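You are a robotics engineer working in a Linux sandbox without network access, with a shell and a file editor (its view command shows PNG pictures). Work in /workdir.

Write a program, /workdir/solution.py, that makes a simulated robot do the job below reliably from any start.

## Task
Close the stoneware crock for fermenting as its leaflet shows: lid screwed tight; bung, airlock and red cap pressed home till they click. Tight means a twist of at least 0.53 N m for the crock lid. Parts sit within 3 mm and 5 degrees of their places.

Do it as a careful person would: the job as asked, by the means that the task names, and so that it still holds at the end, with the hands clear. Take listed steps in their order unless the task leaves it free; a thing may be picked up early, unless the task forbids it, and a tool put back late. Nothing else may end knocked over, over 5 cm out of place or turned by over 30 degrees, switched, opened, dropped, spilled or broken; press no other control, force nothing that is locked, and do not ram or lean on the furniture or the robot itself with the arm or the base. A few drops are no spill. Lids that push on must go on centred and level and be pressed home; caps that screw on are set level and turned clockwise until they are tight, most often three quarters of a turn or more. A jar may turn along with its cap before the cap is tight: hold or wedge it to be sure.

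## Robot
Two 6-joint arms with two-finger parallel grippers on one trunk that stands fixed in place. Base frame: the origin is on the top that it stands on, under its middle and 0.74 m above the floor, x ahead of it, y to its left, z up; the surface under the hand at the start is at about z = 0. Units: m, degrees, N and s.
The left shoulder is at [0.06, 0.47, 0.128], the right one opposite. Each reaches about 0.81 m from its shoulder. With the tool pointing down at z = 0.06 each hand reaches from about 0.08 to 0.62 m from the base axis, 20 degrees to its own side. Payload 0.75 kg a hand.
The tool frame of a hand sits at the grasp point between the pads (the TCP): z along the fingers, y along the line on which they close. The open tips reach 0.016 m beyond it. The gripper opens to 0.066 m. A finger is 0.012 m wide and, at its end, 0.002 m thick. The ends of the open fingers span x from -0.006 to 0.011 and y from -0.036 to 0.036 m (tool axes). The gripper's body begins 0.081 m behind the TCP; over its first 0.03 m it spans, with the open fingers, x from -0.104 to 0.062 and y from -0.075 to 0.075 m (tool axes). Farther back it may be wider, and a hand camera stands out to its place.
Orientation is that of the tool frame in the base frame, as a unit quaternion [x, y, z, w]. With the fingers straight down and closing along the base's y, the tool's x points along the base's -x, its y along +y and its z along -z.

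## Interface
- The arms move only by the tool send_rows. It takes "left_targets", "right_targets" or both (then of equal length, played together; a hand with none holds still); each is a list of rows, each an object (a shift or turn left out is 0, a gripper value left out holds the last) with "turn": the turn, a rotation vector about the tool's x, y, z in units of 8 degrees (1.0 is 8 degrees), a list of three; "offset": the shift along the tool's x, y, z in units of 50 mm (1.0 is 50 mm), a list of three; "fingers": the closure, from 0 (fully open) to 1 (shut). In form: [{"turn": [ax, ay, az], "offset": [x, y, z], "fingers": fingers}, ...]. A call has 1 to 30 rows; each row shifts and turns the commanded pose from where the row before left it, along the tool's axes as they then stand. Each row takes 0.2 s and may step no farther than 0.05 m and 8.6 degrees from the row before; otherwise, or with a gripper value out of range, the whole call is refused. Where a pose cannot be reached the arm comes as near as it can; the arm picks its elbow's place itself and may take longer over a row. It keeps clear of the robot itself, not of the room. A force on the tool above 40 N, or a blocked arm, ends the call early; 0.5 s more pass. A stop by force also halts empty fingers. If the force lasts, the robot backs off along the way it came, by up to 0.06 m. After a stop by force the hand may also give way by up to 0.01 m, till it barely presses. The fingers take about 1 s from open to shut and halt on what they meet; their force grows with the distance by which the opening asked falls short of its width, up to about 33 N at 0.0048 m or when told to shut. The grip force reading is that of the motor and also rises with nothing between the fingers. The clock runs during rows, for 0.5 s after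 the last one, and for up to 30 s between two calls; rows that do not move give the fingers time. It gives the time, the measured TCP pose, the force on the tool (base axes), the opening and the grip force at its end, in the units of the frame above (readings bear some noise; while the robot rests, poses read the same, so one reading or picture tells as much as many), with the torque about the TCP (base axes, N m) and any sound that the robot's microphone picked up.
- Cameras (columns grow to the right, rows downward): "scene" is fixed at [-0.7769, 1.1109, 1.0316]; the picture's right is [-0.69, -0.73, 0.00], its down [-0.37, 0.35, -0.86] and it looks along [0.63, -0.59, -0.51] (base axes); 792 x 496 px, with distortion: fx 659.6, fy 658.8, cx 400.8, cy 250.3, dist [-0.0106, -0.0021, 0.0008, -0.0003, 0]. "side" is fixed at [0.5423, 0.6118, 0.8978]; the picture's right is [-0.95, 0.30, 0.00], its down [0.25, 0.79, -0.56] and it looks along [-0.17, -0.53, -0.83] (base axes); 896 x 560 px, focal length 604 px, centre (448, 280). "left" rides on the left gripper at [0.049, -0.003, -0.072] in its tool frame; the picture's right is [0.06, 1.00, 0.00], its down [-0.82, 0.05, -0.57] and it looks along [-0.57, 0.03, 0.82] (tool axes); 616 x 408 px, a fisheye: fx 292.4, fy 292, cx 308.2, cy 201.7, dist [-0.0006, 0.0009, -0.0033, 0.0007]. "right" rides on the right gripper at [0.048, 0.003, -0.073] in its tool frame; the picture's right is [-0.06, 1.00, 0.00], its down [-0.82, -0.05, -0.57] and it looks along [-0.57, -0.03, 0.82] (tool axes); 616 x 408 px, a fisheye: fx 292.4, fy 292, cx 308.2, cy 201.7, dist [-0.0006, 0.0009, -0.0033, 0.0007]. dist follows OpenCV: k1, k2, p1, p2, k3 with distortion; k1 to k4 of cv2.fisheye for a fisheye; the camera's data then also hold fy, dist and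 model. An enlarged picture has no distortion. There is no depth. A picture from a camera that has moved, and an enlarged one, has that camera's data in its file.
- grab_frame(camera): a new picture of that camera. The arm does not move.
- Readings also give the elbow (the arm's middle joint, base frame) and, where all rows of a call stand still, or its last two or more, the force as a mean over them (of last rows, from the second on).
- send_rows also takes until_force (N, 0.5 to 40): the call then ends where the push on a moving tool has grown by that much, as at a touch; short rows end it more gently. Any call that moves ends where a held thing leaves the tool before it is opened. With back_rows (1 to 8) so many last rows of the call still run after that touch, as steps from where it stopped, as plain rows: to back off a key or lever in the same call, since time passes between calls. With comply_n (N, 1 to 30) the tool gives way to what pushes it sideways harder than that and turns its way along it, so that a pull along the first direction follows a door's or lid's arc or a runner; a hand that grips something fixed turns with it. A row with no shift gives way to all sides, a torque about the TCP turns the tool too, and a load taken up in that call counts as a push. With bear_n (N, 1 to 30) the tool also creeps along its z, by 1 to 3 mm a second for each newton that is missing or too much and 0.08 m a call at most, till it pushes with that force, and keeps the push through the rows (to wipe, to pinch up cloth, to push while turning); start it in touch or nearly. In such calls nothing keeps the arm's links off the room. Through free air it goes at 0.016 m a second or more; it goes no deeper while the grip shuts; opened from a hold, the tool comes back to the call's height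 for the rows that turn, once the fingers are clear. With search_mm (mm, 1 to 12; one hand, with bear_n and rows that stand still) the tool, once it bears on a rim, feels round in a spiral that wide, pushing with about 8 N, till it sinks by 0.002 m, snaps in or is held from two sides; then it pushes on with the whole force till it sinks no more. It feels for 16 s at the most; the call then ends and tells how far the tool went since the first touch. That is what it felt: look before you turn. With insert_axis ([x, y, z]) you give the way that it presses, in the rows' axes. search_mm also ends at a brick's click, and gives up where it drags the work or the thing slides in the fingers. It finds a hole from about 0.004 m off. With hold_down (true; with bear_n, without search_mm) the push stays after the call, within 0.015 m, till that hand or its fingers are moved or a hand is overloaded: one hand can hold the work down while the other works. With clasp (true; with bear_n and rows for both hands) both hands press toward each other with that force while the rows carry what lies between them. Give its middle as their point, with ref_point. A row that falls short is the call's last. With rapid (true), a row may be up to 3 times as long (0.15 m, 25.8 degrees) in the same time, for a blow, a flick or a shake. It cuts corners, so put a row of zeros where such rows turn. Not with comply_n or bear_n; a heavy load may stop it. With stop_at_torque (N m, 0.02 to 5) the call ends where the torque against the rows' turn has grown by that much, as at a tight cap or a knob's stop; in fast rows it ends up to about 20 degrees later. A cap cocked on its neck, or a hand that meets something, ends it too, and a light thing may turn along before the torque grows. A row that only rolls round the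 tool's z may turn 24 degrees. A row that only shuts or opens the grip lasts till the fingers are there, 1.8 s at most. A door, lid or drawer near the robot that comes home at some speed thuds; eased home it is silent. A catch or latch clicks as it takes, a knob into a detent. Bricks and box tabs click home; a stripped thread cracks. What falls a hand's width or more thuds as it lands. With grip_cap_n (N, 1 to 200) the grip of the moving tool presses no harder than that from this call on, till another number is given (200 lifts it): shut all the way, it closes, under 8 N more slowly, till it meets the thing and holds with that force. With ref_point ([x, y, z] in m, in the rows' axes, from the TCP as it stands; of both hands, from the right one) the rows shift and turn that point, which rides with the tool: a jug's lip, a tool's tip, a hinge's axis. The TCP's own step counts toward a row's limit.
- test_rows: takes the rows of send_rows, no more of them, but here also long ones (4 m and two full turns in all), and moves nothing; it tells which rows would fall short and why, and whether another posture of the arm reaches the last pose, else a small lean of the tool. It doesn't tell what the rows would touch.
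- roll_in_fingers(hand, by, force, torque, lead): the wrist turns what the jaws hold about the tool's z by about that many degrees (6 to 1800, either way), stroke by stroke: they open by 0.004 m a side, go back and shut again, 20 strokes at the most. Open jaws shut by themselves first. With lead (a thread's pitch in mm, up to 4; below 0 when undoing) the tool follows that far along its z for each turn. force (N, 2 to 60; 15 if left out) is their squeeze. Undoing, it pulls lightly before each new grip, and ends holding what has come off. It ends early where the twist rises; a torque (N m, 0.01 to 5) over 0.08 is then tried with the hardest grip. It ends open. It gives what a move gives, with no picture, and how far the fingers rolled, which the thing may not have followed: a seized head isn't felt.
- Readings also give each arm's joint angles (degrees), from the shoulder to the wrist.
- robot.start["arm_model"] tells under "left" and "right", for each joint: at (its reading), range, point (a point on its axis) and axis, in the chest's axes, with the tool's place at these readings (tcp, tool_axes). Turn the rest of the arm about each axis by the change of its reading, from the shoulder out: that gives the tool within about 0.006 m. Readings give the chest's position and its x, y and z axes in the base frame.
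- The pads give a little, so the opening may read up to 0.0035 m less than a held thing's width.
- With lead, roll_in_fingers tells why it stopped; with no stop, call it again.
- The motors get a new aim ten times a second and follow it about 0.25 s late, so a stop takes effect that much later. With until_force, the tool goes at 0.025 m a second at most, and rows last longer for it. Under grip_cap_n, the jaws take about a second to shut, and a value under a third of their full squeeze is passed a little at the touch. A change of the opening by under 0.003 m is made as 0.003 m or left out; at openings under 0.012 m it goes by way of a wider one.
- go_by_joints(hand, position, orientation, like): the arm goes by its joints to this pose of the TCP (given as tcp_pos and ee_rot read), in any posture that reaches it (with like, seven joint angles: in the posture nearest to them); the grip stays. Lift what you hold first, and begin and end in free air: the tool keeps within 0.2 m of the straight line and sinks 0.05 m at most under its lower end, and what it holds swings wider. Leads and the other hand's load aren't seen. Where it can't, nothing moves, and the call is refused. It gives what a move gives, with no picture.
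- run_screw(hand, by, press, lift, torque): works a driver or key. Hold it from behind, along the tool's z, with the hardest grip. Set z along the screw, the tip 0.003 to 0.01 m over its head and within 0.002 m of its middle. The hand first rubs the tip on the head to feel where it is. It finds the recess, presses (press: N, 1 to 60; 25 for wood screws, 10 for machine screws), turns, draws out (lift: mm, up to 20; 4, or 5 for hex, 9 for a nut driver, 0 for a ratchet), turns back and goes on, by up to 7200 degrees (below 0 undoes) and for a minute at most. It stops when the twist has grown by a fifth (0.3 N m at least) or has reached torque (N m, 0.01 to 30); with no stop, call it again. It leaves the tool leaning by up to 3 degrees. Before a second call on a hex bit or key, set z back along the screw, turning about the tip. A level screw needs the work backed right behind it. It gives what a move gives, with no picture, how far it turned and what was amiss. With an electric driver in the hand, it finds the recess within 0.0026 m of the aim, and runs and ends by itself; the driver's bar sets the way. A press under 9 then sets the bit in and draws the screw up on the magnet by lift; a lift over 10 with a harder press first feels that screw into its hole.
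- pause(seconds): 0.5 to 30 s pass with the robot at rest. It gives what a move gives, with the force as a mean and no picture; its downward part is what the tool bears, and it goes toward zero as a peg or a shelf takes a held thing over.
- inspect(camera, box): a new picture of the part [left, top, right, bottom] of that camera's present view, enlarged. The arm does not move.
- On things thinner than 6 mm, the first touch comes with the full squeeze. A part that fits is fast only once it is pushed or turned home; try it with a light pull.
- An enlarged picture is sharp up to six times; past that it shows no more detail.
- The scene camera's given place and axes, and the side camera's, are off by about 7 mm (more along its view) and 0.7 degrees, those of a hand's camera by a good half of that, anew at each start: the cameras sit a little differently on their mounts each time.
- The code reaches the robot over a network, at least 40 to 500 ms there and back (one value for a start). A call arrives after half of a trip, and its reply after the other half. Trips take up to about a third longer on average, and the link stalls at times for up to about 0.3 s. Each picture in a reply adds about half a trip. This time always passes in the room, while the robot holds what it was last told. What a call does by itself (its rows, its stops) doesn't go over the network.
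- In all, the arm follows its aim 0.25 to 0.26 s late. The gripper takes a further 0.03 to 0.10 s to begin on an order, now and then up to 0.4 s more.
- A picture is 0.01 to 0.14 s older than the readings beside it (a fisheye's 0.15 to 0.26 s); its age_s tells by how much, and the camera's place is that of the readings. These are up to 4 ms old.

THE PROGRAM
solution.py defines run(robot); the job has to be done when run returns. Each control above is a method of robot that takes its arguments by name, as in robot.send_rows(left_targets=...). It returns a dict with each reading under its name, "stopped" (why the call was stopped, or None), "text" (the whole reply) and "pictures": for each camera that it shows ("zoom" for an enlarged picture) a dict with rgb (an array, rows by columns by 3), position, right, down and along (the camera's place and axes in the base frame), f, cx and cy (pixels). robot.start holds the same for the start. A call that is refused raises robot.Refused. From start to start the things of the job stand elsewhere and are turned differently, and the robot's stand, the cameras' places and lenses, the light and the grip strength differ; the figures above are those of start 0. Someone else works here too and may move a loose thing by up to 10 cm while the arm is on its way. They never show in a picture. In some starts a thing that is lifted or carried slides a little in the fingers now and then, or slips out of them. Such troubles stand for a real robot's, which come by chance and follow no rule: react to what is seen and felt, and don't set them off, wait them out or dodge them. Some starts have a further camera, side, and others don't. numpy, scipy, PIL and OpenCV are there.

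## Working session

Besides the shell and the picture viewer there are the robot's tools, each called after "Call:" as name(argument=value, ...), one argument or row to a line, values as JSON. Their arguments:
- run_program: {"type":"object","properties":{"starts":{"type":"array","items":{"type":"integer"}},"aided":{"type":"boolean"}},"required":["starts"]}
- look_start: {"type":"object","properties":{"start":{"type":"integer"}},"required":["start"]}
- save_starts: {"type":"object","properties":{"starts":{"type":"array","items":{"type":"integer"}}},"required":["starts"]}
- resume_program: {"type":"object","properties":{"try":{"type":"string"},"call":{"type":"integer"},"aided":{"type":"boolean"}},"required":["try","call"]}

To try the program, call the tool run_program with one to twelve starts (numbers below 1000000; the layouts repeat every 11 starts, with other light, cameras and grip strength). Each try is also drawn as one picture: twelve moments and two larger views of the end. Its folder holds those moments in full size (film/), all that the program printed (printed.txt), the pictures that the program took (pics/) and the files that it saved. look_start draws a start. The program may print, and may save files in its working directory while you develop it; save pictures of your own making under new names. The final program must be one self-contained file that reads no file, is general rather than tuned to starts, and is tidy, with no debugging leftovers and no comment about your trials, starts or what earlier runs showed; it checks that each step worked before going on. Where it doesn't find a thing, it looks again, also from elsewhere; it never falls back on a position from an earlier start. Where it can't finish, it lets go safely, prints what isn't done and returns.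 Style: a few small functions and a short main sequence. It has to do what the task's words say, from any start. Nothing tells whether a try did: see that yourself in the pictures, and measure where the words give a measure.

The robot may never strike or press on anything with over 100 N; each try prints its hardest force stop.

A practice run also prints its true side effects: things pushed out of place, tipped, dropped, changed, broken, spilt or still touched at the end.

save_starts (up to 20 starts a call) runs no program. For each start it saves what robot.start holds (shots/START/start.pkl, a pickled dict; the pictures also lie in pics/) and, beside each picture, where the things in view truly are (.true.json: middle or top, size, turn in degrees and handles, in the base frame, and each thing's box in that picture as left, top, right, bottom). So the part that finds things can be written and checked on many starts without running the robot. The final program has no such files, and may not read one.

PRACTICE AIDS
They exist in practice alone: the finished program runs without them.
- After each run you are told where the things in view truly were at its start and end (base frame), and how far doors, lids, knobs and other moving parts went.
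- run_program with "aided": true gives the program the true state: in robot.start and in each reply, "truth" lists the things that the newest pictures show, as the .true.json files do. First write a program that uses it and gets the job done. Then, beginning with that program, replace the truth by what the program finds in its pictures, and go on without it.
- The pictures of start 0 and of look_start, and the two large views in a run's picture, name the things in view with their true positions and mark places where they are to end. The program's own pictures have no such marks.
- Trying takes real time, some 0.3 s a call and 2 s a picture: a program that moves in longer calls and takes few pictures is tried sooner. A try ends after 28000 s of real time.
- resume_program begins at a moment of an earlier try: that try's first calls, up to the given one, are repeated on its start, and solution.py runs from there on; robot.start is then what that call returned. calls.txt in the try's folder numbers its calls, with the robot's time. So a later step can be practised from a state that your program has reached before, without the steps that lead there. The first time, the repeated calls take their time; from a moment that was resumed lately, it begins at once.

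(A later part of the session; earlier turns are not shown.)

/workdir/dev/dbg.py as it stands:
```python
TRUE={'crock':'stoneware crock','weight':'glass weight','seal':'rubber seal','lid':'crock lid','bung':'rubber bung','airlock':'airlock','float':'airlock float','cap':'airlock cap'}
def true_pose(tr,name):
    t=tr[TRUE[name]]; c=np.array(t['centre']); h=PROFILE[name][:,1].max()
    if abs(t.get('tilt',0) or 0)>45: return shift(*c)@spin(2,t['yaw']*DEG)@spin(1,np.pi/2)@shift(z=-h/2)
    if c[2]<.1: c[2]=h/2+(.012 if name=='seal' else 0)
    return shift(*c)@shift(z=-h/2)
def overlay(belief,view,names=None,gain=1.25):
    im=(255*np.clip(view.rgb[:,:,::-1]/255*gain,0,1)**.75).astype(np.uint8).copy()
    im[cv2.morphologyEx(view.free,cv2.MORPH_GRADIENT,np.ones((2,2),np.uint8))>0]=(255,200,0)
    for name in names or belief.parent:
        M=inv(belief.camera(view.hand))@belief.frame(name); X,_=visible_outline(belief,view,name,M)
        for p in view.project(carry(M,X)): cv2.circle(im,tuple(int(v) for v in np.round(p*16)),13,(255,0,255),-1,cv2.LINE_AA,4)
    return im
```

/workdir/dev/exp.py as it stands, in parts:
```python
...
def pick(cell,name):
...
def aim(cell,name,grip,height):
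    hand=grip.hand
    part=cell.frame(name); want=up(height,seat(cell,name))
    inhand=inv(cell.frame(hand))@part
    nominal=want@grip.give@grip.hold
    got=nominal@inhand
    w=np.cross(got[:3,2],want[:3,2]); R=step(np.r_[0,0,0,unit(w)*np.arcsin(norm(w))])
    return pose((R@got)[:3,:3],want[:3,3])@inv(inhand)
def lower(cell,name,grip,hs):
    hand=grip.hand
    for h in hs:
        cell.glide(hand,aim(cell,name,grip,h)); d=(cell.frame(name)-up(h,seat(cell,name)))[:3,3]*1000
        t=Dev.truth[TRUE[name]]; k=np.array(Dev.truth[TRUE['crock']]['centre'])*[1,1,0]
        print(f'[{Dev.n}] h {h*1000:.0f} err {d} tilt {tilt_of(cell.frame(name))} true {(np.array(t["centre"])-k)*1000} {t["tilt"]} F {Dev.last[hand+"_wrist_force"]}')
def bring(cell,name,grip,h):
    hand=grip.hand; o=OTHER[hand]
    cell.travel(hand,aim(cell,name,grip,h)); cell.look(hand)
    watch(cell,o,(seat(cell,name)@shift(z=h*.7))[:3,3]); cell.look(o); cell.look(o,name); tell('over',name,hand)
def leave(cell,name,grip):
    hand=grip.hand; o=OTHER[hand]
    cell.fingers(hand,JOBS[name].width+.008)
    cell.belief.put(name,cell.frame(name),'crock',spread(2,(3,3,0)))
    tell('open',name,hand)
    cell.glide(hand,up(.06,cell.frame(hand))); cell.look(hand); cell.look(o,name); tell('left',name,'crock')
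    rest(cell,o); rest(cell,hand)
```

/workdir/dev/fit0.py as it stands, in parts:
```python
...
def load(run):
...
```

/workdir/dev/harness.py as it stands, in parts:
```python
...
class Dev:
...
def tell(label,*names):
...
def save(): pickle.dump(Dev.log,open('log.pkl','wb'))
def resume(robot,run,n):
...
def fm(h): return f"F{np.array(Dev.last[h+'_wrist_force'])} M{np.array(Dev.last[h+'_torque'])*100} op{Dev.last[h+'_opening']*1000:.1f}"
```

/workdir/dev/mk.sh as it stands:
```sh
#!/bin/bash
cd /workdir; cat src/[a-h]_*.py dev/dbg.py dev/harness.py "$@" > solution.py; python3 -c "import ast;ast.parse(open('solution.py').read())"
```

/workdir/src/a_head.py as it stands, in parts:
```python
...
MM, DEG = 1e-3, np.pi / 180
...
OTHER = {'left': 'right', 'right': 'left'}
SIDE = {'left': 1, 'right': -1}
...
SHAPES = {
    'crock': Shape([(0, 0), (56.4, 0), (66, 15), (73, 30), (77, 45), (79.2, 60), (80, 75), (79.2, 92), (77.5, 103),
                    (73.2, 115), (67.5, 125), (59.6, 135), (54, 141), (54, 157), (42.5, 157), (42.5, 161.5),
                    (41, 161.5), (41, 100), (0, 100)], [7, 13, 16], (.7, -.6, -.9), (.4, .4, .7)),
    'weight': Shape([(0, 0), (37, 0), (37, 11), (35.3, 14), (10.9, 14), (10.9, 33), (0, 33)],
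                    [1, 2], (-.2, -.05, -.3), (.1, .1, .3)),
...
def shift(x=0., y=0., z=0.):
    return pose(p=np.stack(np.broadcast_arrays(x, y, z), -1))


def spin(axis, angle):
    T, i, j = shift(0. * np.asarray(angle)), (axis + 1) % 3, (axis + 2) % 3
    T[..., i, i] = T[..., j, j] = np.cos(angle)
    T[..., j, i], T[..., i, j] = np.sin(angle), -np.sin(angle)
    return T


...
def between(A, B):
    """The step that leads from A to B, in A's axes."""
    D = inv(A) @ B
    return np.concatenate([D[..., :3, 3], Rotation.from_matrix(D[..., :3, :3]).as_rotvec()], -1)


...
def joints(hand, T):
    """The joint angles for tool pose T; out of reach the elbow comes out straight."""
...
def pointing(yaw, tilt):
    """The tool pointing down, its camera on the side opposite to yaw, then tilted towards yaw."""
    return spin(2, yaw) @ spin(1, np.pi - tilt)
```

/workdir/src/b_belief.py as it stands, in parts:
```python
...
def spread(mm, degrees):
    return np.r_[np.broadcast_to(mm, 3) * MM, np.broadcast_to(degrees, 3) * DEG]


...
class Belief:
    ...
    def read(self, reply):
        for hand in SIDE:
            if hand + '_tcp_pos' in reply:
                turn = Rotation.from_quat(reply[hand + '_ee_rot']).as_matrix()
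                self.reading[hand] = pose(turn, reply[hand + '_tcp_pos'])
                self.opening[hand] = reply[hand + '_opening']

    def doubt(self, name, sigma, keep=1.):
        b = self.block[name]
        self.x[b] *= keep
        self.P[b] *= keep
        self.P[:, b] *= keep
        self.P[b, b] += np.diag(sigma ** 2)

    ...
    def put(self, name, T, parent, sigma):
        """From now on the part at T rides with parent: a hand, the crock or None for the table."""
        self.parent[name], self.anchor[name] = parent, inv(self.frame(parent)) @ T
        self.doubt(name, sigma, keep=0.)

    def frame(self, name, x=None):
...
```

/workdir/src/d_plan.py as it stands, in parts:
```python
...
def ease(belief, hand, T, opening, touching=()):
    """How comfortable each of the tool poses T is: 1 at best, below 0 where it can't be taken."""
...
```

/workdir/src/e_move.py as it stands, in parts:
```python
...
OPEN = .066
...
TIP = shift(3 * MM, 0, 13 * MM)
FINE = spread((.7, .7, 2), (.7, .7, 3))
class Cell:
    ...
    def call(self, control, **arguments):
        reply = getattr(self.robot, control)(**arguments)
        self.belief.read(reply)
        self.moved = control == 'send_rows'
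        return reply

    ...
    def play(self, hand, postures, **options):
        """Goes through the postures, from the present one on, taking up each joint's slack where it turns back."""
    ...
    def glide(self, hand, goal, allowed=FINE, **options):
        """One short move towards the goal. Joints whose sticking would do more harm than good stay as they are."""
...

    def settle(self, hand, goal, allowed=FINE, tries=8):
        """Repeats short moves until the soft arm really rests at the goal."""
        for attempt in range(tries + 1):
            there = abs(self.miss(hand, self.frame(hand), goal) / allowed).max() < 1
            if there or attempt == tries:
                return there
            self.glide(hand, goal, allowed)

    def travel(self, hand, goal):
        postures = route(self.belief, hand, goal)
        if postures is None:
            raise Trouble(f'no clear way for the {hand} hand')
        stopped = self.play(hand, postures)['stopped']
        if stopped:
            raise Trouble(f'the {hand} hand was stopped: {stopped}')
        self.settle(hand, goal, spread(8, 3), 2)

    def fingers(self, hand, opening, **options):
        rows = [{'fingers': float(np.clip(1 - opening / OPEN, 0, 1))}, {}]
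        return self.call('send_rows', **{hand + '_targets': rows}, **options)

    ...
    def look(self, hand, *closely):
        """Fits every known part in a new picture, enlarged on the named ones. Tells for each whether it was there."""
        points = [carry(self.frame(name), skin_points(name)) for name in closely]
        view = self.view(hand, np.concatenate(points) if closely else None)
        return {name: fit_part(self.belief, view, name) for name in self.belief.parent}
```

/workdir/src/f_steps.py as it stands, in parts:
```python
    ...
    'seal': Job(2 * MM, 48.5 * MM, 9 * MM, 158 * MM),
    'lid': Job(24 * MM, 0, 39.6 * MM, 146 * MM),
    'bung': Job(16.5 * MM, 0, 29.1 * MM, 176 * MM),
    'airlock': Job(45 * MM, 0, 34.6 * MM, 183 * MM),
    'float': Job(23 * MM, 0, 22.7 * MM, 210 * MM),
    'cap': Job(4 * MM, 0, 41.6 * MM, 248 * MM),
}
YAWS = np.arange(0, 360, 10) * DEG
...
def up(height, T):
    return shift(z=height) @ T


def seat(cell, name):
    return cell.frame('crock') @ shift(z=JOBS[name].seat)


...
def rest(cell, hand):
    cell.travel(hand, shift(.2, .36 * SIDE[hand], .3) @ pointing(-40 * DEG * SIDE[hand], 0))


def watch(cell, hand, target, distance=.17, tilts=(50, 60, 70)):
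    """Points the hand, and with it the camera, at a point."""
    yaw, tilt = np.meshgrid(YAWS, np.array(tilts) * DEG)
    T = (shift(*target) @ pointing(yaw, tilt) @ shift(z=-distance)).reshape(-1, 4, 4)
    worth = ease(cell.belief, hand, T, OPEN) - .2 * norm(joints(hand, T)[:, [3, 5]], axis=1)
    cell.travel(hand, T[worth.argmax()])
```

```bash
cd /workdir; cat dev/exp.py dev/e6.py dev/e7.py
```

```text
def survey(cell):
    for n in SHAPES: seed(cell,n)
    for hand in SIDE:
        view=View(hand,cell.robot.start['pictures'][hand]); print('mount',fit_mount(cell.belief,view))
        cover_fingers(cell.belief,view)
        for n in SHAPES: fit_part(cell.belief,view,n)
    for hand in SIDE: rest(cell,hand)
    for hand in SIDE:
        s=SIDE[hand]
        for p,yaw,tilt in (((.25,.2*s,.28),-70*s,0),((.36,.25*s,.25),-130*s,-5),((.2,.22*s,.25),-20*s,5)):
            cell.travel(hand,shift(*p)@pointing(yaw*DEG,tilt*DEG)); cell.look(hand)
        rest(cell,hand)
    tell('survey',*SHAPES)
def pick(cell,name):
    grip=plan_grip(cell,name); hand=grip.hand; job=JOBS[name]
    print('=====',name,hand,np.degrees(np.arcsin(-grip.hold[2,0])),grip.worth)
    goal=lambda: cell.frame(name)@grip.take@grip.hold
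    cell.travel(hand,up(.06,goal())); cell.look(hand)
    cell.fingers(hand,job.width+.02)
    cell.settle(hand,up(.03,goal()),spread(2,1)); cell.look(hand,name)
    cell.glide(hand,up(.01,goal())); ok=cell.settle(hand,goal(),spread((.8,.8,1),(1,1,3))); tell(f'at {ok}',name,hand)
    cell.fingers(hand,0); 
    cell.belief.put(name,cell.frame(name),hand,spread(1.5,(3,3,0)))
    cell.glide(hand,up(.05,cell.frame(hand))); 
    cell.look(hand); cell.look(hand,name); tell('seen',name,hand)
    return grip
def aim(cell,name,grip,height):
    hand=grip.hand
    part=cell.frame(name); want=up(height,seat(cell,name))
    inhand=inv(cell.frame(hand))@part
    nominal=want@grip.give@grip.hold
    got=nominal@inhand
    w=np.cross(got[:3,2],want[:3,2]); R=step(np.r_[0,0,0,unit(w)*np.arcsin(norm(w))])
    return pose((R@got)[:3,:3],want[:3,3])@inv(inhand)
def lower(cell,name,grip,hs):
    hand=grip.hand
    for h in hs:
        cell.glide(hand,aim(cell,name,grip,h)); d=(cell.frame(name)-up(h,seat(cell,name)))[:3,3]*1000
        t=Dev.truth[TRUE[name]]; k=np.array(Dev.truth[TRUE['crock']]['centre'])*[1,1,0]
        print(f'[{Dev.n}] h {h*1000:.0f} err {d} tilt {tilt_of(cell.frame(name))} true {(np.array(t["centre"])-k)*1000} {t["tilt"]} F {Dev.last[hand+"_wrist_force"]}')
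def bring(cell,name,grip,h):
    hand=grip.hand; o=OTHER[hand]
    cell.travel(hand,aim(cell,name,grip,h)); cell.look(hand)
    watch(cell,o,(seat(cell,name)@shift(z=h*.7))[:3,3]); cell.look(o); cell.look(o,name); tell('over',name,hand)
def leave(cell,name,grip):
    hand=grip.hand; o=OTHER[hand]
    cell.fingers(hand,JOBS[name].width+.008)
    cell.belief.put(name,cell.frame(name),'crock',spread(2,(3,3,0)))
    tell('open',name,hand)
    cell.glide(hand,up(.06,cell.frame(hand))); cell.look(hand); cell.look(o,name); tell('left',name,'crock')
    rest(cell,o); rest(cell,hand)
def run(robot):
    cell=Cell(robot)
    try:
        survey(cell)
        g=pick(cell,'weight'); bring(cell,'weight',g,.07); cell.settle(g.hand,aim(cell,'weight',g,.05)); lower(cell,'weight',g,[.04,.03,.02,.015,.01,.005,0,-.002]); leave(cell,'weight',g)
        g=pick(cell,'seal'); bring(cell,'seal',g,.04); cell.settle(g.hand,aim(cell,'seal',g,.02)); cell.look(OTHER[g.hand],'seal'); lower(cell,'seal',g,[.016,.013,.01,.008,.006,.004,.003,.002]); leave(cell,'seal',g)
        g=pick(cell,'lid'); bring(cell,'lid',g,.05); cell.settle(g.hand,aim(cell,'lid',g,.03)); cell.look(OTHER[g.hand],'lid'); lower(cell,'lid',g,[.025,.02,.016,.012,.009,.006,.003,0]); cell.look(OTHER[g.hand],'lid')
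        tell('end','lid',g.hand); print(g)
    finally: save()
def run(robot):
    cell=resume(robot,'010_start0',166); B=cell.belief; h='right'
    try:
        cell.fingers(h,.06); B.put('lid',cell.frame('crock')@shift(z=.153),'crock',spread(.5,(1,1,0)))
        cell.glide(h,up(.01,cell.frame(h))); cell.look('left','lid'); print(tr('lid','crock'))
        mid=55*DEG
        at=lambda a,dz=0: shift(*cell.frame('lid')[:3,3])@spin(2,mid+a*DEG)@shift(z=.026+dz)@pointing(0,15*DEG)@inv(TIP)
        for stroke,mode in enumerate('ABCDBB'):
            cell.play(h,joints(h,np.array([cell.frame(h)]+[at(a,.008) for a in np.linspace(0 if stroke==0 else -45,45,18)])))
            cell.settle(h,at(45,.008),spread(2,1)); B.doubt('crock',spread((1,1,0),0)); B.doubt('lid',spread((0,0,1),0)); cell.look(h,'lid'); cell.look('left','lid')
            print(mode,cell.settle(h,at(45),spread(1,(.7,.7,2))),cell.miss(h,cell.frame(h),at(45))/spread(1,1),cell.frame('lid')[:3,3]*1000)
            cell.fingers(h,0); print('shut',tr('lid','crock'),fm(h))
            for a in (45,15,-15):
                T=cell.frame(h); down=-T[2,:3]; ref=(inv(T)@cell.frame('lid')@shift(z=.026))[:3,3]
                kw=dict(bear_n=12,insert_axis=list(down),stop_at_torque=.6)
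                if mode in 'BD': kw['comply_n']=1
                if mode in 'AB': r=cell.call('send_rows',right_targets=[{'turn':list(down*5/8)}]*6,ref_point=list(ref),**kw)
                else:
                    c=shift(*cell.frame('lid')[:3,3]); r=cell.play(h,joints(h,c@spin(2,-np.linspace(0,30,7)*DEG)@inv(c)@T),**kw)
                print(Dev.n,a-30,tr('lid','crock'),fm(h),cell.miss(h,cell.frame(h),at(a-30))/spread(1,1))
                if r['stopped']: break
            cell.fingers(h,.06)
            if r['stopped']: break
    finally: save()
```

View /workdir/start0/pics/000_side.png

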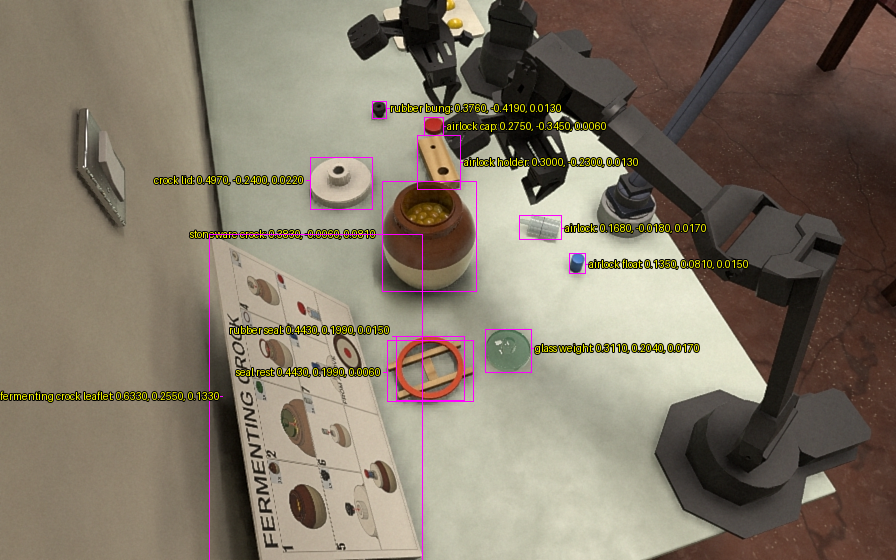

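View /workdir/start0/pics/000_scene.png

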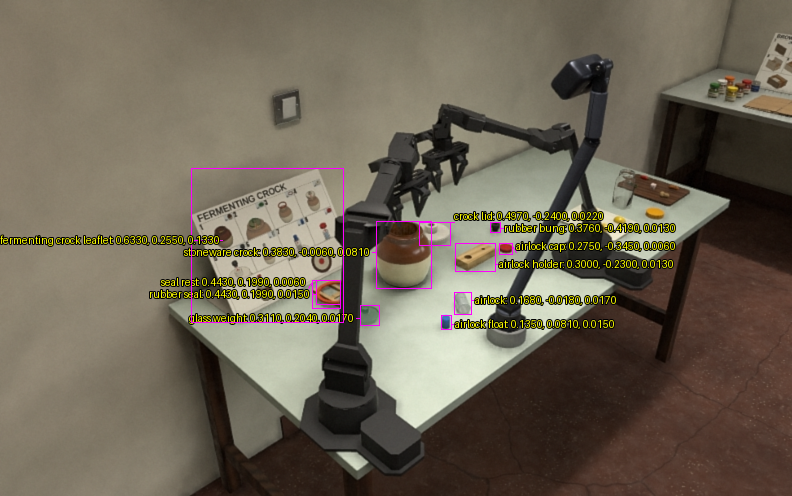

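```bash
cd /workdir; ls shots/0 shots/0/pics; python3 - <<'E'
import json,glob,pickle
for s in range(20):
    st=pickle.load(open(f'shots/{s}/start.pkl','rb'))
    tr={}
    for f in glob.glob(f'shots/{s}/pics/*.true.json'):
        d=json.load(open(f))
        for t in (d if isinstance(d,list) else d.get('things',d)): tr[t['name']]=t
    if s==0: print(list(tr.values())[0]); print(list(tr))
    if s<11: print(s,list(st['pictures']),' | '.join(f"{n.split()[-1][:5]} {t['centre'][0]:.2f},{t['centre'][1]:.2f}" for n,t in tr.items() if 'centre' in t))
    else: print(s,list(st['pictures']))
E
```

```text
shots/0:
pics
start.pkl

shots/0/pics:
000_left.json
000_left.png
000_left.true.json
000_right.json
000_right.png
000_right.true.json
000_scene.json
000_scene.png
000_scene.true.json
000_side.json
000_side.png
000_side.true.json
{'name': 'stoneware crock', 'centre': [0.383, -0.006, 0.081], 'size': [0.16, 0.16, 0.162], 'yaw': 117.0, 'tilt': 0, 'foot_top_z': [0.0, 0.162], 'box': [143, 92, 290, 257]}
['stoneware crock', 'glass weight', 'rubber seal', 'airlock float', 'crock lid', 'rubber bung', 'airlock', 'airlock cap', 'airlock holder', 'seal rest', 'fermenting crock leaflet']
0 ['scene', 'right', 'left', 'side'] crock 0.38,-0.01 | weigh 0.31,0.20 | seal 0.44,0.20 | float 0.14,0.08 | lid 0.50,-0.24 | bung 0.38,-0.42 | airlo 0.17,-0.02 | cap 0.28,-0.34 | holde 0.30,-0.23 | rest 0.44,0.20 | leafl 0.63,0.26
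1 ['scene', 'right', 'left', 'side'] crock 0.27,0.03 | weigh 0.24,0.19 | seal 0.38,0.21 | float 0.13,0.20 | lid 0.56,-0.20 | bung 0.39,-0.36 | airlo 0.12,-0.21 | cap 0.23,-0.31 | holde 0.25,-0.18 | rest 0.38,0.21 | leafl 0.58,0.29 | rocke 0.68,0.15
2 ['scene', 'right', 'left', 'side'] crock 0.32,0.05 | weigh 0.13,-0.00 | seal 0.39,0.23 | float 0.27,0.24 | lid 0.49,-0.20 | bung 0.20,-0.10 | airlo 0.38,-0.39 | cap 0.19,-0.31 | holde 0.25,-0.18 | rest 0.39,0.23 | leafl 0.58,0.35 | rocke 0.68,0.15
3 ['scene', 'right', 'left', 'side'] crock 0.25,0.02 | weigh 0.22,0.18 | seal 0.44,0.19 | float 0.49,0.36 | lid 0.57,-0.03 | bung 0.44,-0.28 | airlo 0.45,-0.17 | cap 0.34,-0.36 | holde 0.30,-0.18 | rest 0.44,0.19
4 ['scene', 'right', 'left', 'side'] crock 0.25,-0.05 | weigh 0.23,0.14 | seal 0.40,0.20 | float 0.14,0.24 | lid 0.44,-0.11 | bung 0.42,0.08 | airlo 0.24,-0.18 | cap 0.37,-0.39 | holde 0.30,-0.23 | rest 0.40,0.20 | leafl 0.63,0.24
5 ['scene', 'right', 'left', 'side'] crock 0.41,0.01 | weigh 0.24,0.24 | seal 0.43,0.21 | float 0.25,0.13 | lid 0.44,-0.18 | bung 0.22,-0.03 | airlo 0.23,-0.39 | cap 0.55,-0.31 | holde 0.30,-0.23 | rest 0.43,0.21 | leafl 0.63,0.28
6 ['scene', 'right', 'left', 'side'] crock 0.45,-0.08 | weigh 0.28,0.10 | seal 0.34,0.25 | float 0.15,-0.02 | lid 0.51,-0.31 | bung 0.25,-0.04 | airlo 0.27,-0.09 | cap 0.36,-0.30 | holde 0.25,-0.18 | rest 0.34,0.25 | leafl 0.57,0.28 | rocke 0.68,0.15
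7 ['scene', 'right', 'left', 'side'] crock 0.37,0.02 | weigh 0.19,0.08 | seal 0.39,0.20 | float 0.25,0.18 | lid 0.50,-0.16 | bung 0.17,-0.05 | airlo 0.17,-0.15 | cap 0.38,-0.33 | holde 0.26,-0.15 | rest 0.39,0.20 | leafl 0.59,0.29 | rocke 0.68,0.15
8 ['scene', 'right', 'left', 'side'] crock 0.31,0.05 | weigh 0.25,0.19 | seal 0.39,0.24 | float 0.16,0.14 | lid 0.38,-0.19 | bung 0.18,-0.17 | airlo 0.17,-0.09 | cap 0.19,-0.33 | holde 0.25,-0.18 | rest 0.39,0.24 | leafl 0.58,0.30 | rocke 0.68,0.15
9 ['scene', 'right', 'left', 'side'] crock 0.23,0.01 | weigh 0.44,-0.05 | seal 0.31,0.27 | float 0.10,0.23 | lid 0.42,-0.21 | bung 0.31,-0.32 | airlo 0.24,-0.32 | cap 0.40,-0.36 | holde 0.25,-0.18 | rest 0.31,0.27 | leafl 0.58,0.30 | rocke 0.68,0.15
10 ['scene', 'right', 'left', 'side'] crock 0.18,-0.01 | weigh 0.40,-0.05 | seal 0.39,0.10 | float 0.18,0.21 | lid 0.49,-0.22 | bung 0.33,-0.14 | airlo 0.34,-0.24 | cap 0.20,-0.36 | rest 0.39,0.10 | holde 0.25,-0.18 | leafl 0.58,0.26 | rocke 0.68,0.15
11 ['scene', 'right', 'left', 'side']
12 ['scene', 'right', 'left', 'side']
13 ['scene', 'right', 'left', 'side']
14 ['scene', 'right', 'left', 'side']
15 ['scene', 'right', 'left', 'side']
16 ['scene', 'right', 'left', 'side']
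17 ['scene', 'right', 'left', 'side']
18 ['scene', 'right', 'left', 'side']
19 ['scene', 'right', 'left', 'side']
```

```bash
cd /workdir; python3 - <<'E'
import re
s=open('src/e_move.py').read()
old=s[s.index("    def settle("):s.index("    def travel(")]
new='''    def settle(self, hand, goal, allowed=FINE, tries=8):
        """Repeats short moves until the soft arm really rests at the goal, but not against something in the way."""
        strain = np.zeros(3)
        for attempt in range(tries + 1):
            miss = self.miss(hand, self.frame(hand), goal)
            there, strain = abs(miss / allowed).max() < 1, strain + miss[:3] * (attempt > 0)
            if there or attempt == tries or norm(strain) > 14 * MM:
                return there
            self.glide(hand, goal, allowed)

    def bearing(self, hand, force):
        """The options that make a call press straight down with this force."""
        return {'bear_n': force, 'insert_axis': list(-self.frame(hand)[2, :3])}

'''
s=s.replace(old,new); open('src/e_move.py','w').write(s)
s=open('src/f_steps.py').read()
s=s.replace("39.6 * MM, 146 * MM","39.6 * MM, 153 * MM").replace("176 * MM","178.4 * MM").replace("183 * MM","184.6 * MM").replace("210 * MM","212 * MM").replace("248 * MM","249 * MM")
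s+='''

def plan_stroke(cell):
    """The hand and its tool poses, in the lid's frame, for a long and easy clockwise stroke on the lid's knob."""
    lid, strokes = cell.frame('lid'), []
    for hand in SIDE:
        for tilt in np.arange(-25, 26, 5) * DEG:
            holds = spin(2, -YAWS) @ shift(z=28 * MM) @ pointing(0, tilt) @ inv(shift(1.5 * MM, 0, 13 * MM))
            worth = np.min([ease(cell.belief, hand, up(z, lid @ holds), .06, tuple(SHAPES)) for z in (0, .02)], 0)
            for count in (7, 10, 14):
                spans = (np.arange(len(YAWS))[:, None] + np.arange(count)) % len(YAWS)
                best = spans[worth[spans].min(1).argmax()]
                strokes.append((worth[best].min() + .03 * count - abs(tilt), hand, holds[best]))
    return max(strokes, key=lambda stroke: stroke[0])[1:]
'''
open('src/f_steps.py','w').write(s)
E
cat > dev/e9.py <<'E'
def screw(cell):
    B=cell.belief
    hand,holds=plan_stroke(cell); print('stroke',hand,len(holds),np.degrees(np.arccos(-holds[0][2,2])))
    at=lambda: shift(*cell.frame('lid')[:3,3])@cell.frame('lid')@inv(shift(*cell.frame('lid')[:3,3]))@shift(*cell.frame('lid')[:3,3])
    total=0
    cell.fingers(hand,.06)
    cell.travel(hand,up(.04,cell.frame('lid')@holds[0]))
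    for stroke in range(8):
        cell.settle(hand,up(.015,cell.frame('lid')@holds[0]),spread(2,1),3)
        B.doubt('crock',spread((1,1,0),0)); B.doubt('lid',spread((0,0,1),0)); cell.look(hand); cell.look(hand,'lid')
        ok=cell.settle(hand,cell.frame('lid')@holds[0],spread((1,1,1.5),(1,1,3))); print(ok,cell.miss(hand,cell.frame(hand),cell.frame('lid')@holds[0])/spread(1,1))
        cell.fingers(hand,0); print('shut',tr('lid','crock'),fm(hand))
        T0=cell.frame(hand); c=cell.frame('lid'); n=len(holds)-1
        cell.call('send_rows',**{hand+'_targets':[{}]*3},**cell.bearing(hand,12))
        r=cell.play(hand,joints(hand,c@spin(2,-np.arange(2*n+1)*5*DEG)@inv(c)@cell.frame(hand)),stop_at_torque=.6,**cell.bearing(hand,12))
        a=-between(c,cell.frame(hand)@inv(T0)@c)[5]/DEG; total+=a
        print(Dev.n,f'turned {a:.0f} total {total:.0f}',tr('lid','crock'),fm(hand),(cell.frame(hand)@TIP)[2,3]*1000)
        if r['stopped']: print(r['text'][:600])
        cell.fingers(hand,.06); print('open',tr('lid'),fm(hand),(cell.frame(hand)@TIP)[2,3]*1000)
        B.put('lid',cell.frame('lid')@shift(z=-a/360*.005),'crock',spread(.3,(.3,.3,0)))
        k=int(np.clip(round(a/10),0,n))
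        ok=cell.settle(hand,up(.018,cell.frame('lid')@holds[k]),spread(3,3),3); print('lifted',ok,tr('lid'),fm(hand),(cell.frame(hand)@TIP)[2,3]*1000)
        if r['stopped']: break
        cell.play(hand,joints(hand,np.array([cell.frame(hand),*up(.018,cell.frame('lid')@c@spin(2,0)@inv(c)@spin(2,np.arange(2*k+1)[::-1]*-5*DEG)@holds[0])]))) if 0 else None
        cell.play(hand,joints(hand,np.array([cell.frame(hand),*up(.018,cell.frame('lid')@spin(2,np.arange(2*k+1)[::-1]*-5*DEG)@holds[0])])))
    cell.glide(hand,up(.05,cell.frame(hand)))
    return hand
def push(cell,name,g,forces):
    for f in forces:
        r=cell.call('send_rows',**{g.hand+'_targets':[{}]*8},**cell.bearing(g.hand,f))
        d=(cell.frame(name)-seat(cell,name))[:3,3]*1000
        print(f'[{Dev.n}] push {f} err {d}',tr(name,'crock'),fm(g.hand))
def run(robot):
    cell=resume(robot,'010_start0',166); B=cell.belief; h='right'
    try:
        cell.fingers(h,.06); B.put('lid',cell.frame('crock')@shift(z=.153),'crock',spread(.5,(1,1,0)))
        cell.glide(h,up(.05,cell.frame(h))); cell.look('left','lid'); print(tr('lid','crock'))
        rest(cell,'left')
        h=screw(cell)
        watch(cell,OTHER[h],(cell.frame('lid'))[:3,3]); B.doubt('lid',spread((0,0,1),0)); cell.look(OTHER[h]); cell.look(OTHER[h],'lid'); tell('tight','lid','crock')
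        rest(cell,OTHER[h]); rest(cell,h)
        g=pick(cell,'bung'); bring(cell,'bung',g,.04); cell.settle(g.hand,aim(cell,'bung',g,.022)); cell.look(OTHER[g.hand],'bung'); cell.look(g.hand,'bung')
        lower(cell,'bung',g,[.02,.018,.016,.014,.012,.010,.008]); push(cell,'bung',g,[5,10,15,20,25,30]); leave(cell,'bung',g)
    finally: save()
E
dev/mk.sh dev/exp.py dev/e9.py
```

```text
(no output)
```

Call:
resume_program(
  try="010_start0",
  call=166,
  aided=true,
)

```text
start 0: the program ran to its end; ended at 513 s after 157 calls; force stops 0; side effects: none; picture: runs/015_start0/film.png
truly, at the start (base frame, m): stoneware crock middle [0.383, -0.006, 0.081], turned 117.0 degrees; glass weight middle [0.311, 0.204, 0.017], turned -52.0 degrees; rubber seal middle [0.443, 0.199, 0.015], turned -86.0 degrees; airlock float middle [0.135, 0.081, 0.015], turned -169.0 degrees; crock lid middle [0.497, -0.24, 0.022], turned -92.0 degrees; rubber bung middle [0.376, -0.419, 0.013], turned -7.0 degrees; airlock middle [0.168, -0.018, 0.017], turned 145.0 degrees; airlock cap middle [0.275, -0.345, 0.006], turned 10.0 degrees; airlock holder middle [0.3, -0.23, 0.013], turned -90.0 degrees; seal rest middle [0.443, 0.199, 0.006], turned -86.0 degrees; fermenting crock leaflet middle [0.633, 0.255, 0.133], turned -88.0 degrees
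truly, at the end (base frame, m): stoneware crock middle [0.383, -0.004, 0.081], turned 115.0 degrees; glass weight middle [0.245, 0.16, 0.017], turned -51.0 degrees; airlock float middle [0.135, 0.081, 0.015], turned -169.0 degrees; crock lid middle [0.383, -0.004, 0.17], turned -54.0 degrees; rubber bung middle [0.383, -0.004, 0.191], turned 90.0 degrees; airlock middle [0.168, -0.018, 0.017], turned 145.0 degrees; airlock cap middle [0.275, -0.345, 0.006], turned 10.0 degrees; airlock holder middle [0.3, -0.23, 0.013], turned -90.0 degrees; lemon quarter middle [0.221, -0.675, 0.019], turned -38.0 degrees; lemon quarter middle [0.124, -0.67, 0.019], turned -55.0 degrees; seal rest middle [0.446, 0.203, 0.006], turned -87.0 degrees
truly, parts that move: light switch rocker turns from -7 (shut) to 7 (open) degrees: 7 at the start, 7 to 7 on the way, 7 at the end
ip[ 374.4 -416.    66.2] q[ 24.8  -6.1 131.4 -32.2  48.6  87.1]
  [294] look right ()  lid:0.79/159 bung:0.51/60
  [298] look left ()  lid:0.66/109 bung:0.81/22 cap:0.80/21
  [299] look left ('bung',)  lid:0.82/310 bung!:0.40/125
[299] over:
    bung belief[ -4.4  -1.2 231. ] tilt[ 1. -0.] true[ -6.  -1. 231.] tilt 1 yaw 94.0
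    right F[-3.5 -5.8 -1.9] M[11. -8. -1.] op22.7 g33.2 tip[378.6  -6.6 235.5] q[54.8 24.7 54.9  2.1 75.4 -6.2]
  [302] look left ('bung',)  lid:0.81/286 bung:0.63/123
  [303] look right ('bung',)  lid:0.82/131 bung:0.87/353
[304] h 20 err [ 0.9 -0.4 -0.5] tilt [0.  0.7] true [  0.   0. 210.] 1 F [0.8, 1.4, 2.8]
[305] h 18 err [-0.1  0.4  0.6] tilt [0.3 0.6] true [  0.   0. 210.] 1 F [2.0, 2.7, 3.7]
[306] h 16 err [-0.1  0.3  0. ] tilt [0.2 0.6] true [  0.   0. 207.] 1 F [2.3, 2.8, 2.5]
[307] h 14 err [-0.1  0.6 -0.6] tilt [0.3 0.8] true [  0.   1. 204.] 1 F [2.9, 3.5, 4.3]
[308] h 12 err [-0.5 -0.  -1.1] tilt [0.6 0.8] true [ -1.   0. 202.] 1 F [2.9, 3.0, 2.3]
[309] h 10 err [-0.5 -0.1  0.7] tilt [0.6 0.8] true [ -1.   0. 202.] 1 F [-0.6, -0.8, 0.3]
[310] h 8 err [0.2 0.8 0.3] tilt [0.3 0.7] true [  0.   1. 199.] 1 F [1.5, 3.4, 4.6]
[311] push 5 err [0.3 0.7 1.2] bung[  0.   1. 192.] t1 y93 crock[384.  -5.  81.] t0 y116 F[ 0.6  1.3 12.1] M[-25.  28.  -3.] op28.2
[312] push 10 err [0.4 0.9 1.1] bung[  0.   1. 192.] t1 y93 crock[384.  -5.  81.] t0 y116 F[ 0.3  1.6 12.7] M[-28.  30.   2.] op28.2
[313] push 15 err [0.7 1.1 0.9] bung[  0.   1. 192.] t1 y92 crock[384.  -5.  81.] t0 y116 F[-1.7 -1.5 16.2] M[-29.  29.  -1.] op28.1
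[314] push 20 err [0.9 1.9 0.6] bung[  0.   1. 192.] t1 y92 crock[384.  -5.  81.] t0 y116 F[-3.6 -3.2 23.5] M[-29.  28.   1.] op28.1
  [315] heard: snap
[315] push 25 err [ 1.7  3.2 -0. ] bung[  0.   1. 191.] t1 y91 crock[384.  -4.  81.] t0 y116 F[-3.5 -3.6 29.4] M[-24.  58.   6.] op28.1
[316] push 30 err [ 2.3  4.2 -0.1] bung[  1.   2. 192.] t1 y91 crock[384.  -4.  82.] t1 y116 F[-3.9 -3.8 35.2] M[-28.  75.   5.] op28.2
[317] open:
    bung belief[  4.5   1.1 191.2] tilt[-2.8 -3.5] true[  0.   1. 191.] tilt 0 yaw 90.0
    right F[-2.  -4.6 34.9] M[-17.  84.  32.] op37.2 g0.0 tip[388.4  -5.6 195.8] q[54.5 21.3 69.6  0.7 59.  -5.1]
  [320] look right ()  lid:0.76/148 bung:0.93/62
  [321] look left ('bung',)  lid:0.81/253 bung:0.71/96
[321] left:
    bung belief[  0.1   1.4 191.4] tilt[-0.7  0.1] true[  0.   0. 191.] tilt 0 yaw 90.0
    crock belief[-0.   0.1 80.7] tilt[-0.  0.] true[383.  -4.  81.] tilt 0 yaw 115.0
```

```bash
cd /workdir; grep -v " look " runs/015_start0/printed.txt | cut -c1-220 | head -70
```

```text
lid[  0.   0. 175.] t0 y-32 crock[384.  -5.  81.] t0 y117
stroke right 7 25.000000000000004
True [ 0.6 -0.2  0.5 -0.7 -0.1 -1. ]
shut lid[ -1.  -1. 175.] t0 y-32 crock[384.  -5.  81.] t0 y117 F[2.3 2.8 0.6] M[ 14. -15.  -1.] op39.9
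184 turned 59 total 59 lid[  0.   0. 174.] t0 y-90 crock[384.  -5.  81.] t0 y117 F[-10.6 -15.8  11.2] M[-14.  -7.  17.] op39.8 177.79274051825126
open lid[  0.   0. 174.] t0 y-97 F[-2.6 -8.6 13.2] M[-1. 19.  1.] op59.0 175.4200950923425
lifted False lid[  0.   0. 174.] t0 y-97 F[ -6.  -10.3  -4. ] M[ 14. -12.   4.] op59.8 176.0660684838849
True [ 0.1 -0.5 -0.8  0.5 -0.4 -1.4]
shut lid[  0.   0. 174.] t0 y-97 crock[384.  -5.  81.] t0 y117 F[-0.9 -2.2  3. ] M[ -8. -20.  -4.] op40.8
200 turned 59 total 118 lid[  0.   0. 174.] t0 y-153 crock[384.  -5.  81.] t0 y117 F[ -8.6 -13.8  11.6] M[ 7. -9. 14.] op40.4 176.41305143213958
open lid[  0.   0. 174.] t0 y-153 F[-5.3 -0.7 10.9] M[-23. -18.  -2.] op59.6 174.92570286738186
lifted False lid[  0.   0. 174.] t0 y-153 F[-6.1 -9.7 -2.1] M[14. -7.  5.] op60.3 174.77061673803217
True [-0.2 -0.3  1.4  0.4 -0.5 -1.7]
shut lid[  0.   0. 174.] t0 y-152 crock[384.  -5.  81.] t0 y117 F[-4.5 -5.8  0.4] M[ 25. -11.   3.] op40.3
211 turned 59 total 177 lid[  0.   0. 173.] t0 y150 crock[384.  -5.  81.] t0 y117 F[ -9.6 -12.4  11.8] M[-14. -11.  16.] op40.0 173.88374822939795
open lid[  0.   0. 173.] t0 y150 F[-6.5 -2.1 13.2] M[-26. -15.  -2.] op59.2 174.07563867244602
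lifted False lid[  0.   0. 173.] t0 y150 F[-7.3 -8.8 -3.1] M[26.  1.  8.] op60.1 174.16950930743104
True [ 0.   0.2 -0.9  0.3 -0.3 -1.4]
shut lid[  0.   0. 173.] t0 y150 crock[384.  -5.  81.] t0 y117 F[-7.5 -9.4 -0.9] M[25. -7. -7.] op39.8
223 turned 59 total 236 lid[  0.   0. 172.] t0 y92 crock[384.  -5.  81.] t0 y117 F[ -9.  -12.8  11.2] M[ 0. 10. 16.] op39.8 178.52542498669348
open lid[  0.   0. 172.] t0 y92 F[-6.6 -3.  10. ] M[-17. -12.  -4.] op59.1 173.05066730178345
lifted False lid[  0.   0. 172.] t0 y92 F[-3.7 -6.6 -2.5] M[10. -2.  5.] op60.0 176.8586689765124
True [ 0.4  0.8  1.3  0.8 -0.3 -0.7]
shut lid[  0.   0. 172.] t0 y91 crock[384.  -5.  81.] t0 y117 F[-0.1 -1.2  4.6] M[-21.  27.  10.] op39.7
235 turned 59 total 295 lid[  0.   0. 171.] t0 y32 crock[384.  -5.  81.] t0 y117 F[-10.6 -14.2  12. ] M[-16.   2.  10.] op39.8 174.18701972454065
open lid[  0.   0. 171.] t0 y33 F[-6.2 -2.4 12.1] M[-32.  -7.  -8.] op59.0 172.39125843415107
lifted False lid[  0.   0. 171.] t0 y33 F[-6.1 -9.8 -2.7] M[23. -5.  9.] op59.8 172.32422784866753
True [-0.5  0.1 -1.5  0.2 -0.3 -1.5]
shut lid[  0.   0. 171.] t0 y33 crock[384.  -5.  81.] t0 y117 F[-9.6 -9.8  0. ] M[ 35. -26. -13.] op39.8
250 turned 59 total 354 lid[  0.   0. 170.] t0 y-27 crock[384.  -5.  81.] t0 y116 F[-10.8 -14.9  10.8] M[ 18. -11.  17.] op39.8 177.41246295478817
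open lid[  0.   0. 170.] t0 y-27 F[-3.   3.4 13.3] M[-41.   7. -10.] op59.2 171.53052961119093
lifted False lid[  0.   0. 170.] t0 y-27 F[-5.4 -9.5 -4.1] M[21. -5.  2.] op59.8 174.3489771674857
True [-0.1 -0.5  0.7  0.3 -0.3 -1.6]
shut lid[  0.   0. 170.] t0 y-27 crock[384.  -5.  81.] t0 y116 F[-2.8 -2.8  2. ] M[13. -9. -6.] op39.8
  [263] stopped: stopped in row 8 (right hand): the torque grew by the amount asked; the commanded pose is now the measured one
263 turned 28 total 382 lid[  0.   0. 170.] t0 y-53 crock[384.  -5.  81.] t0 y116 F[-5.3 -5.3 -5.2] M[  6. -28. -43.] op40.0 171.72426021712698
t: 409.3
left_tcp_pos: [0.1983, 0.3708, 0.3028]
left_ee_rot: [0.35, 0.936, 0.018, -0.007]
left_wrist_force: [-0.6, -0.4, -0.6]
left_torque: [-0.01, -0.03, -0.04]
left_opening: 0.0169
left_grasp_force: 0.1
left_joint angles: [37.7, -32.5, 0.0, 105.2, -1.8, 108.8, -3.9]
left_elbow: [-0.0281, 0.538, 0.4129]
right_tcp_pos: [0.3786, -0.0047, 0.1875]
right_ee_rot: [-0.533, 0.811, 0.104, 0.217]
right_wrist_force: [-5.3, -5.3, -5.2]
right_torque: [0.06, -0.28, -0.43]
right_opening: 0.04
right_grasp_force: 33.0
right_joint angles: [55.0, 22.8, 0.0, 70.6, 2.1, 58.9, -12.3]
right_elbow: [0.1581, -0.33, 0
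open lid[  0.   0. 170.] t0 y-53 F[-4.5 -8.1 -2.8] M[19. -9. -3.] op60.0 172.71225963626296
lifted True lid[  0.   0. 170.] t0 y-53 F[-3.5 -6.9 -3.9] M[ 22. -11.   4.] op60.0 190.5668950262333
[270] tight:
    lid belief[ -0.    1.1 170.3] tilt[0.3 0. ] true[  0.   0. 170.] tilt 0 yaw -53.0
    crock belief[ 0.   0.1 80.7] tilt[0.  0.1] true[384.  -5.  81.] tilt 0 yaw 116.0
===== bung right 25.000000000000004 0.6785578339683555
[285] at True:
    bung belief[ -10.5 -410.7   13.3] tilt[0. 0.] true[  -8. -414.   13.] tilt 0 yaw -7.0
    right F[-1.7 -1.1  2. ] M[6. 0. 3.] op49.0 g0.1 tip[ 373.6 -417.3   16.3] q[ 24.6   1.2 135.2 -38.6  39.9  95.7]
[290] seen:
    bung belief[ -10.4 -410.    63. ] tilt[-0.1 -0.4] true[  -7. -412.   63.] tilt 1 yaw -8.0
    right F[ 1.3  0.  -4.9] M[ 10. -15.  14.] op22.7 g32.5 tip[ 374.4 -416.    66.2] q[ 24.8  -6.1 131.4 -32.2  48.6  87.1]
[299] over:
    bung belief[ -4.4  -1.2 231. ] tilt[ 1. -0.] true[ -6.  -1. 231.] tilt 1 yaw 94.0
    right F[-3.5 -5.8 -1.9] M[11. -8. -1.] op22.7 g33.2 tip[378.6  -6.6 235.5] q[54.8 24.7 54.9  2.1 75.4 -6.2]
[304] h 20 err [ 0.9 -0.4 -0.5] tilt [0.  0.7] true [  0.   0. 210.] 1 F [0.8, 1.4, 2.8]
[305] h 18 err [-0.1  0.4  0.6] tilt [0.3 0.6] true [  0.   0. 210.] 1 F [2.0, 2.7, 3.7]
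```

```bash
cd /workdir; tail -4 runs/015_start0/calls.txt | cut -c1-200; sed -n '260,266p' runs/015_start0/calls.txt | cut -c1-200; python3 - <<'E'
import pickle
log=pickle.load(open('runs/015_start0/log.pkl','rb')); print(len(log)); print([ (i,log[i][0]) for i in range(len(log)-5,len(log))])
print(log[315][2]['text']); print(list(log[315][2]))
E
```

```text
320 503.5 s grab_frame
321 504.0 s inspect
322 507.9 s send_rows
323 513.1 s send_rows
260 404.1 s send_rows
261 405.7 s send_rows
262 407.0 s send_rows
263 409.3 s send_rows
264 410.7 s send_rows
265 412.5 s send_rows
266 414.6 s send_rows
324
[(319, 'pause'), (320, 'grab_frame'), (321, 'inspect'), (322, 'send_rows'), (323, 'send_rows')]
t: 496.0
left_tcp_pos: [0.3207, 0.1095, 0.3176]
left_ee_rot: [0.476, 0.774, -0.188, 0.373]
left_wrist_force: [0.5, -2.5, 0.4]
left_mean force: [1.64, -2.02, 0.07]
left_torque: [0.01, 0.02, -0.02]
left_opening: 0.0169
left_grasp_force: 0.1
left_joint angles: [51.9, -12.3, 0.0, 99.7, 7.1, 43.6, -14.3]
left_elbow: [0.0561, 0.4752, 0.4338]
right_tcp_pos: [0.3792, -0.0015, 0.212]
right_ee_rot: [-0.499, 0.825, 0.101, 0.245]
right_wrist_force: [-3.5, -3.6, 29.4]
right_mean force: [-3.59, -3.59, 27.86]
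right_torque: [-0.24, 0.58, 0.06]
right_opening: 0.0281
right_grasp_force: 33.6
right_joint angles: [56.2, 21.4, 0.0, 69.0, -1.5, 59.0, -5.7]
right_elbow: [0.1521, -0.3331, 0.3859]
right joints allow a turn about the tool's z of: [180.0, -170.0]
chest position: [0.0001, 0.0002, 0.1279]
chest axes: [[1.0, 0.0, 0.0004], [0.0, 1.0, 0.0001], [-0.0004, -0.0001, 1.0]]
heard: snap
['stopped', 'text', 't', 'left_tcp_pos', 'left_ee_rot', 'left_wrist_force', 'left_mean force', 'left_torque', 'left_opening', 'left_grasp_force', 'left_joint angles', 'left_elbow', 'right_tcp_pos', 'right_ee_rot', 'right_wrist_force', 'right_mean force', 'right_torque', 'right_opening', 'right_grasp_force', 'right_joint angles', 'right_elbow', "right joints allow a turn about the tool's z of", 'chest position', 'chest axes', 'heard', 'truth', 'pictures', 'n']
```

```bash
cd /workdir/dev; python3 mont.py 3 520 400 ../runs/015_start0/o29[489].jpg ../runs/015_start0/o30[23].jpg ../runs/015_start0/o321.jpg
```

```text
(no output)
```

View /workdir/pics/m.png

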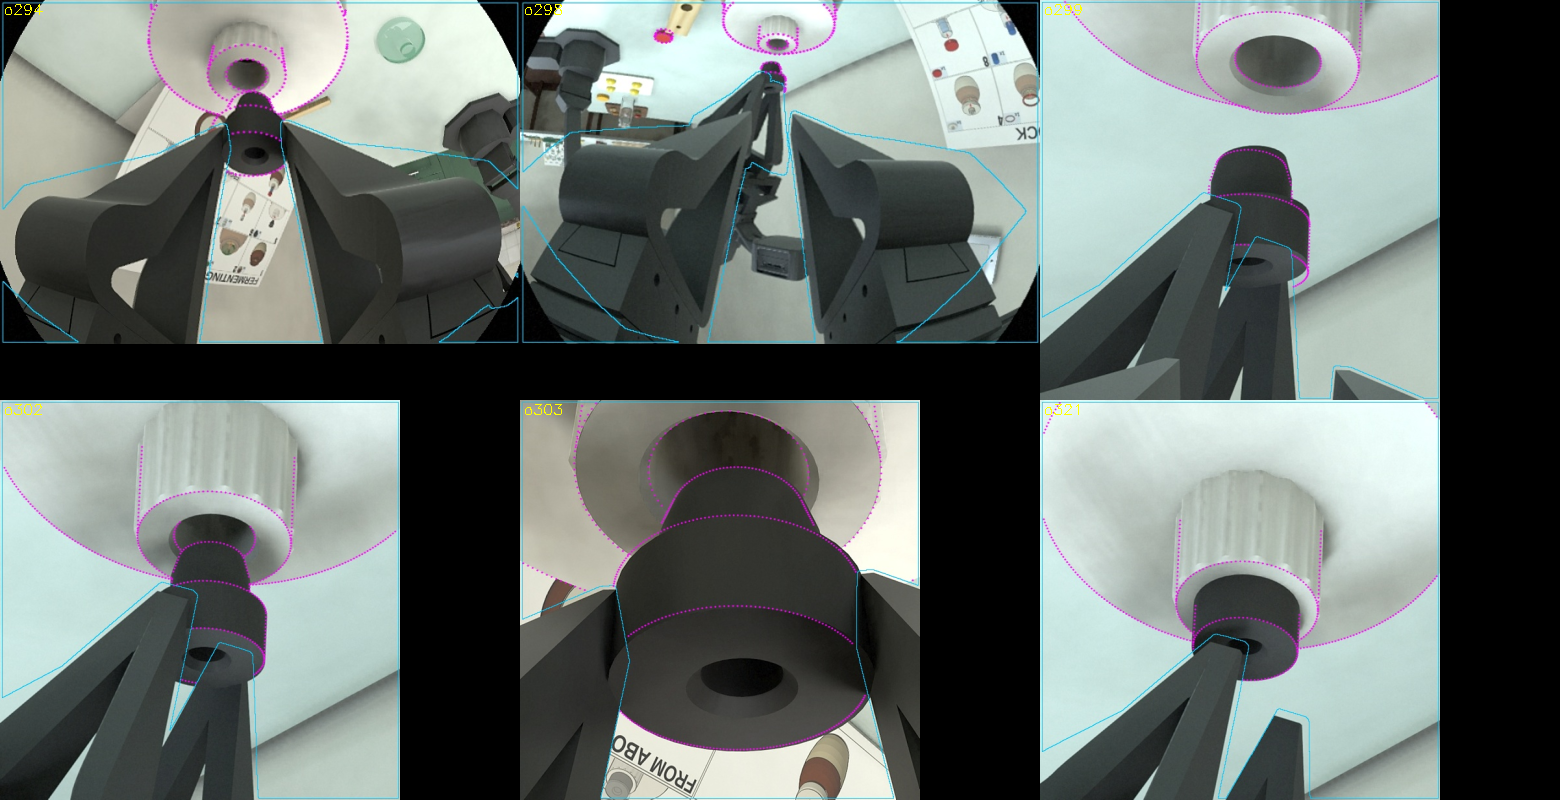

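```bash
cd /workdir; cat > dev/e10.py <<'E'
def push(cell,name,g,forces):
    for f in forces:
        r=cell.call('send_rows',**{g.hand+'_targets':[{}]*6},**cell.bearing(g.hand,f))
        d=(cell.frame(name)-seat(cell,name))[:3,3]*1000
        print(f'[{Dev.n}] push {f} err {d}',tr(name,'crock'),fm(g.hand))
        if r.get('heard'): break
    for k in range(2):
        r=cell.call('send_rows',**{g.hand+'_targets':[{}]*8},**cell.bearing(g.hand,1)); print('off',tr(name),fm(g.hand))
def run(robot):
    cell=resume(robot,'015_start0',323); B=cell.belief
    try:
        cell.fingers('left',OPEN); cell.fingers('right',OPEN)
        g=pick(cell,'airlock'); bring(cell,'airlock',g,.05); cell.settle(g.hand,aim(cell,'airlock',g,.028)); cell.look(OTHER[g.hand],'airlock'); cell.look(g.hand)
        lower(cell,'airlock',g,[.025,.022,.02,.018,.016,.013,.010]); push(cell,'airlock',g,[3,8,13,18,23,28]); leave(cell,'airlock',g)
        cell.fingers(g.hand,OPEN)
        g=pick(cell,'float'); bring(cell,'float',g,.07); cell.settle(g.hand,aim(cell,'float',g,.054)); cell.look(OTHER[g.hand],'float'); cell.look(g.hand)
        lower(cell,'float',g,[.05,.046,.042,.038,.034,.03,.028]); leave(cell,'float',g)
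    finally: save()
E
dev/mk.sh dev/exp.py dev/e10.py
```

```text
(no output)
```

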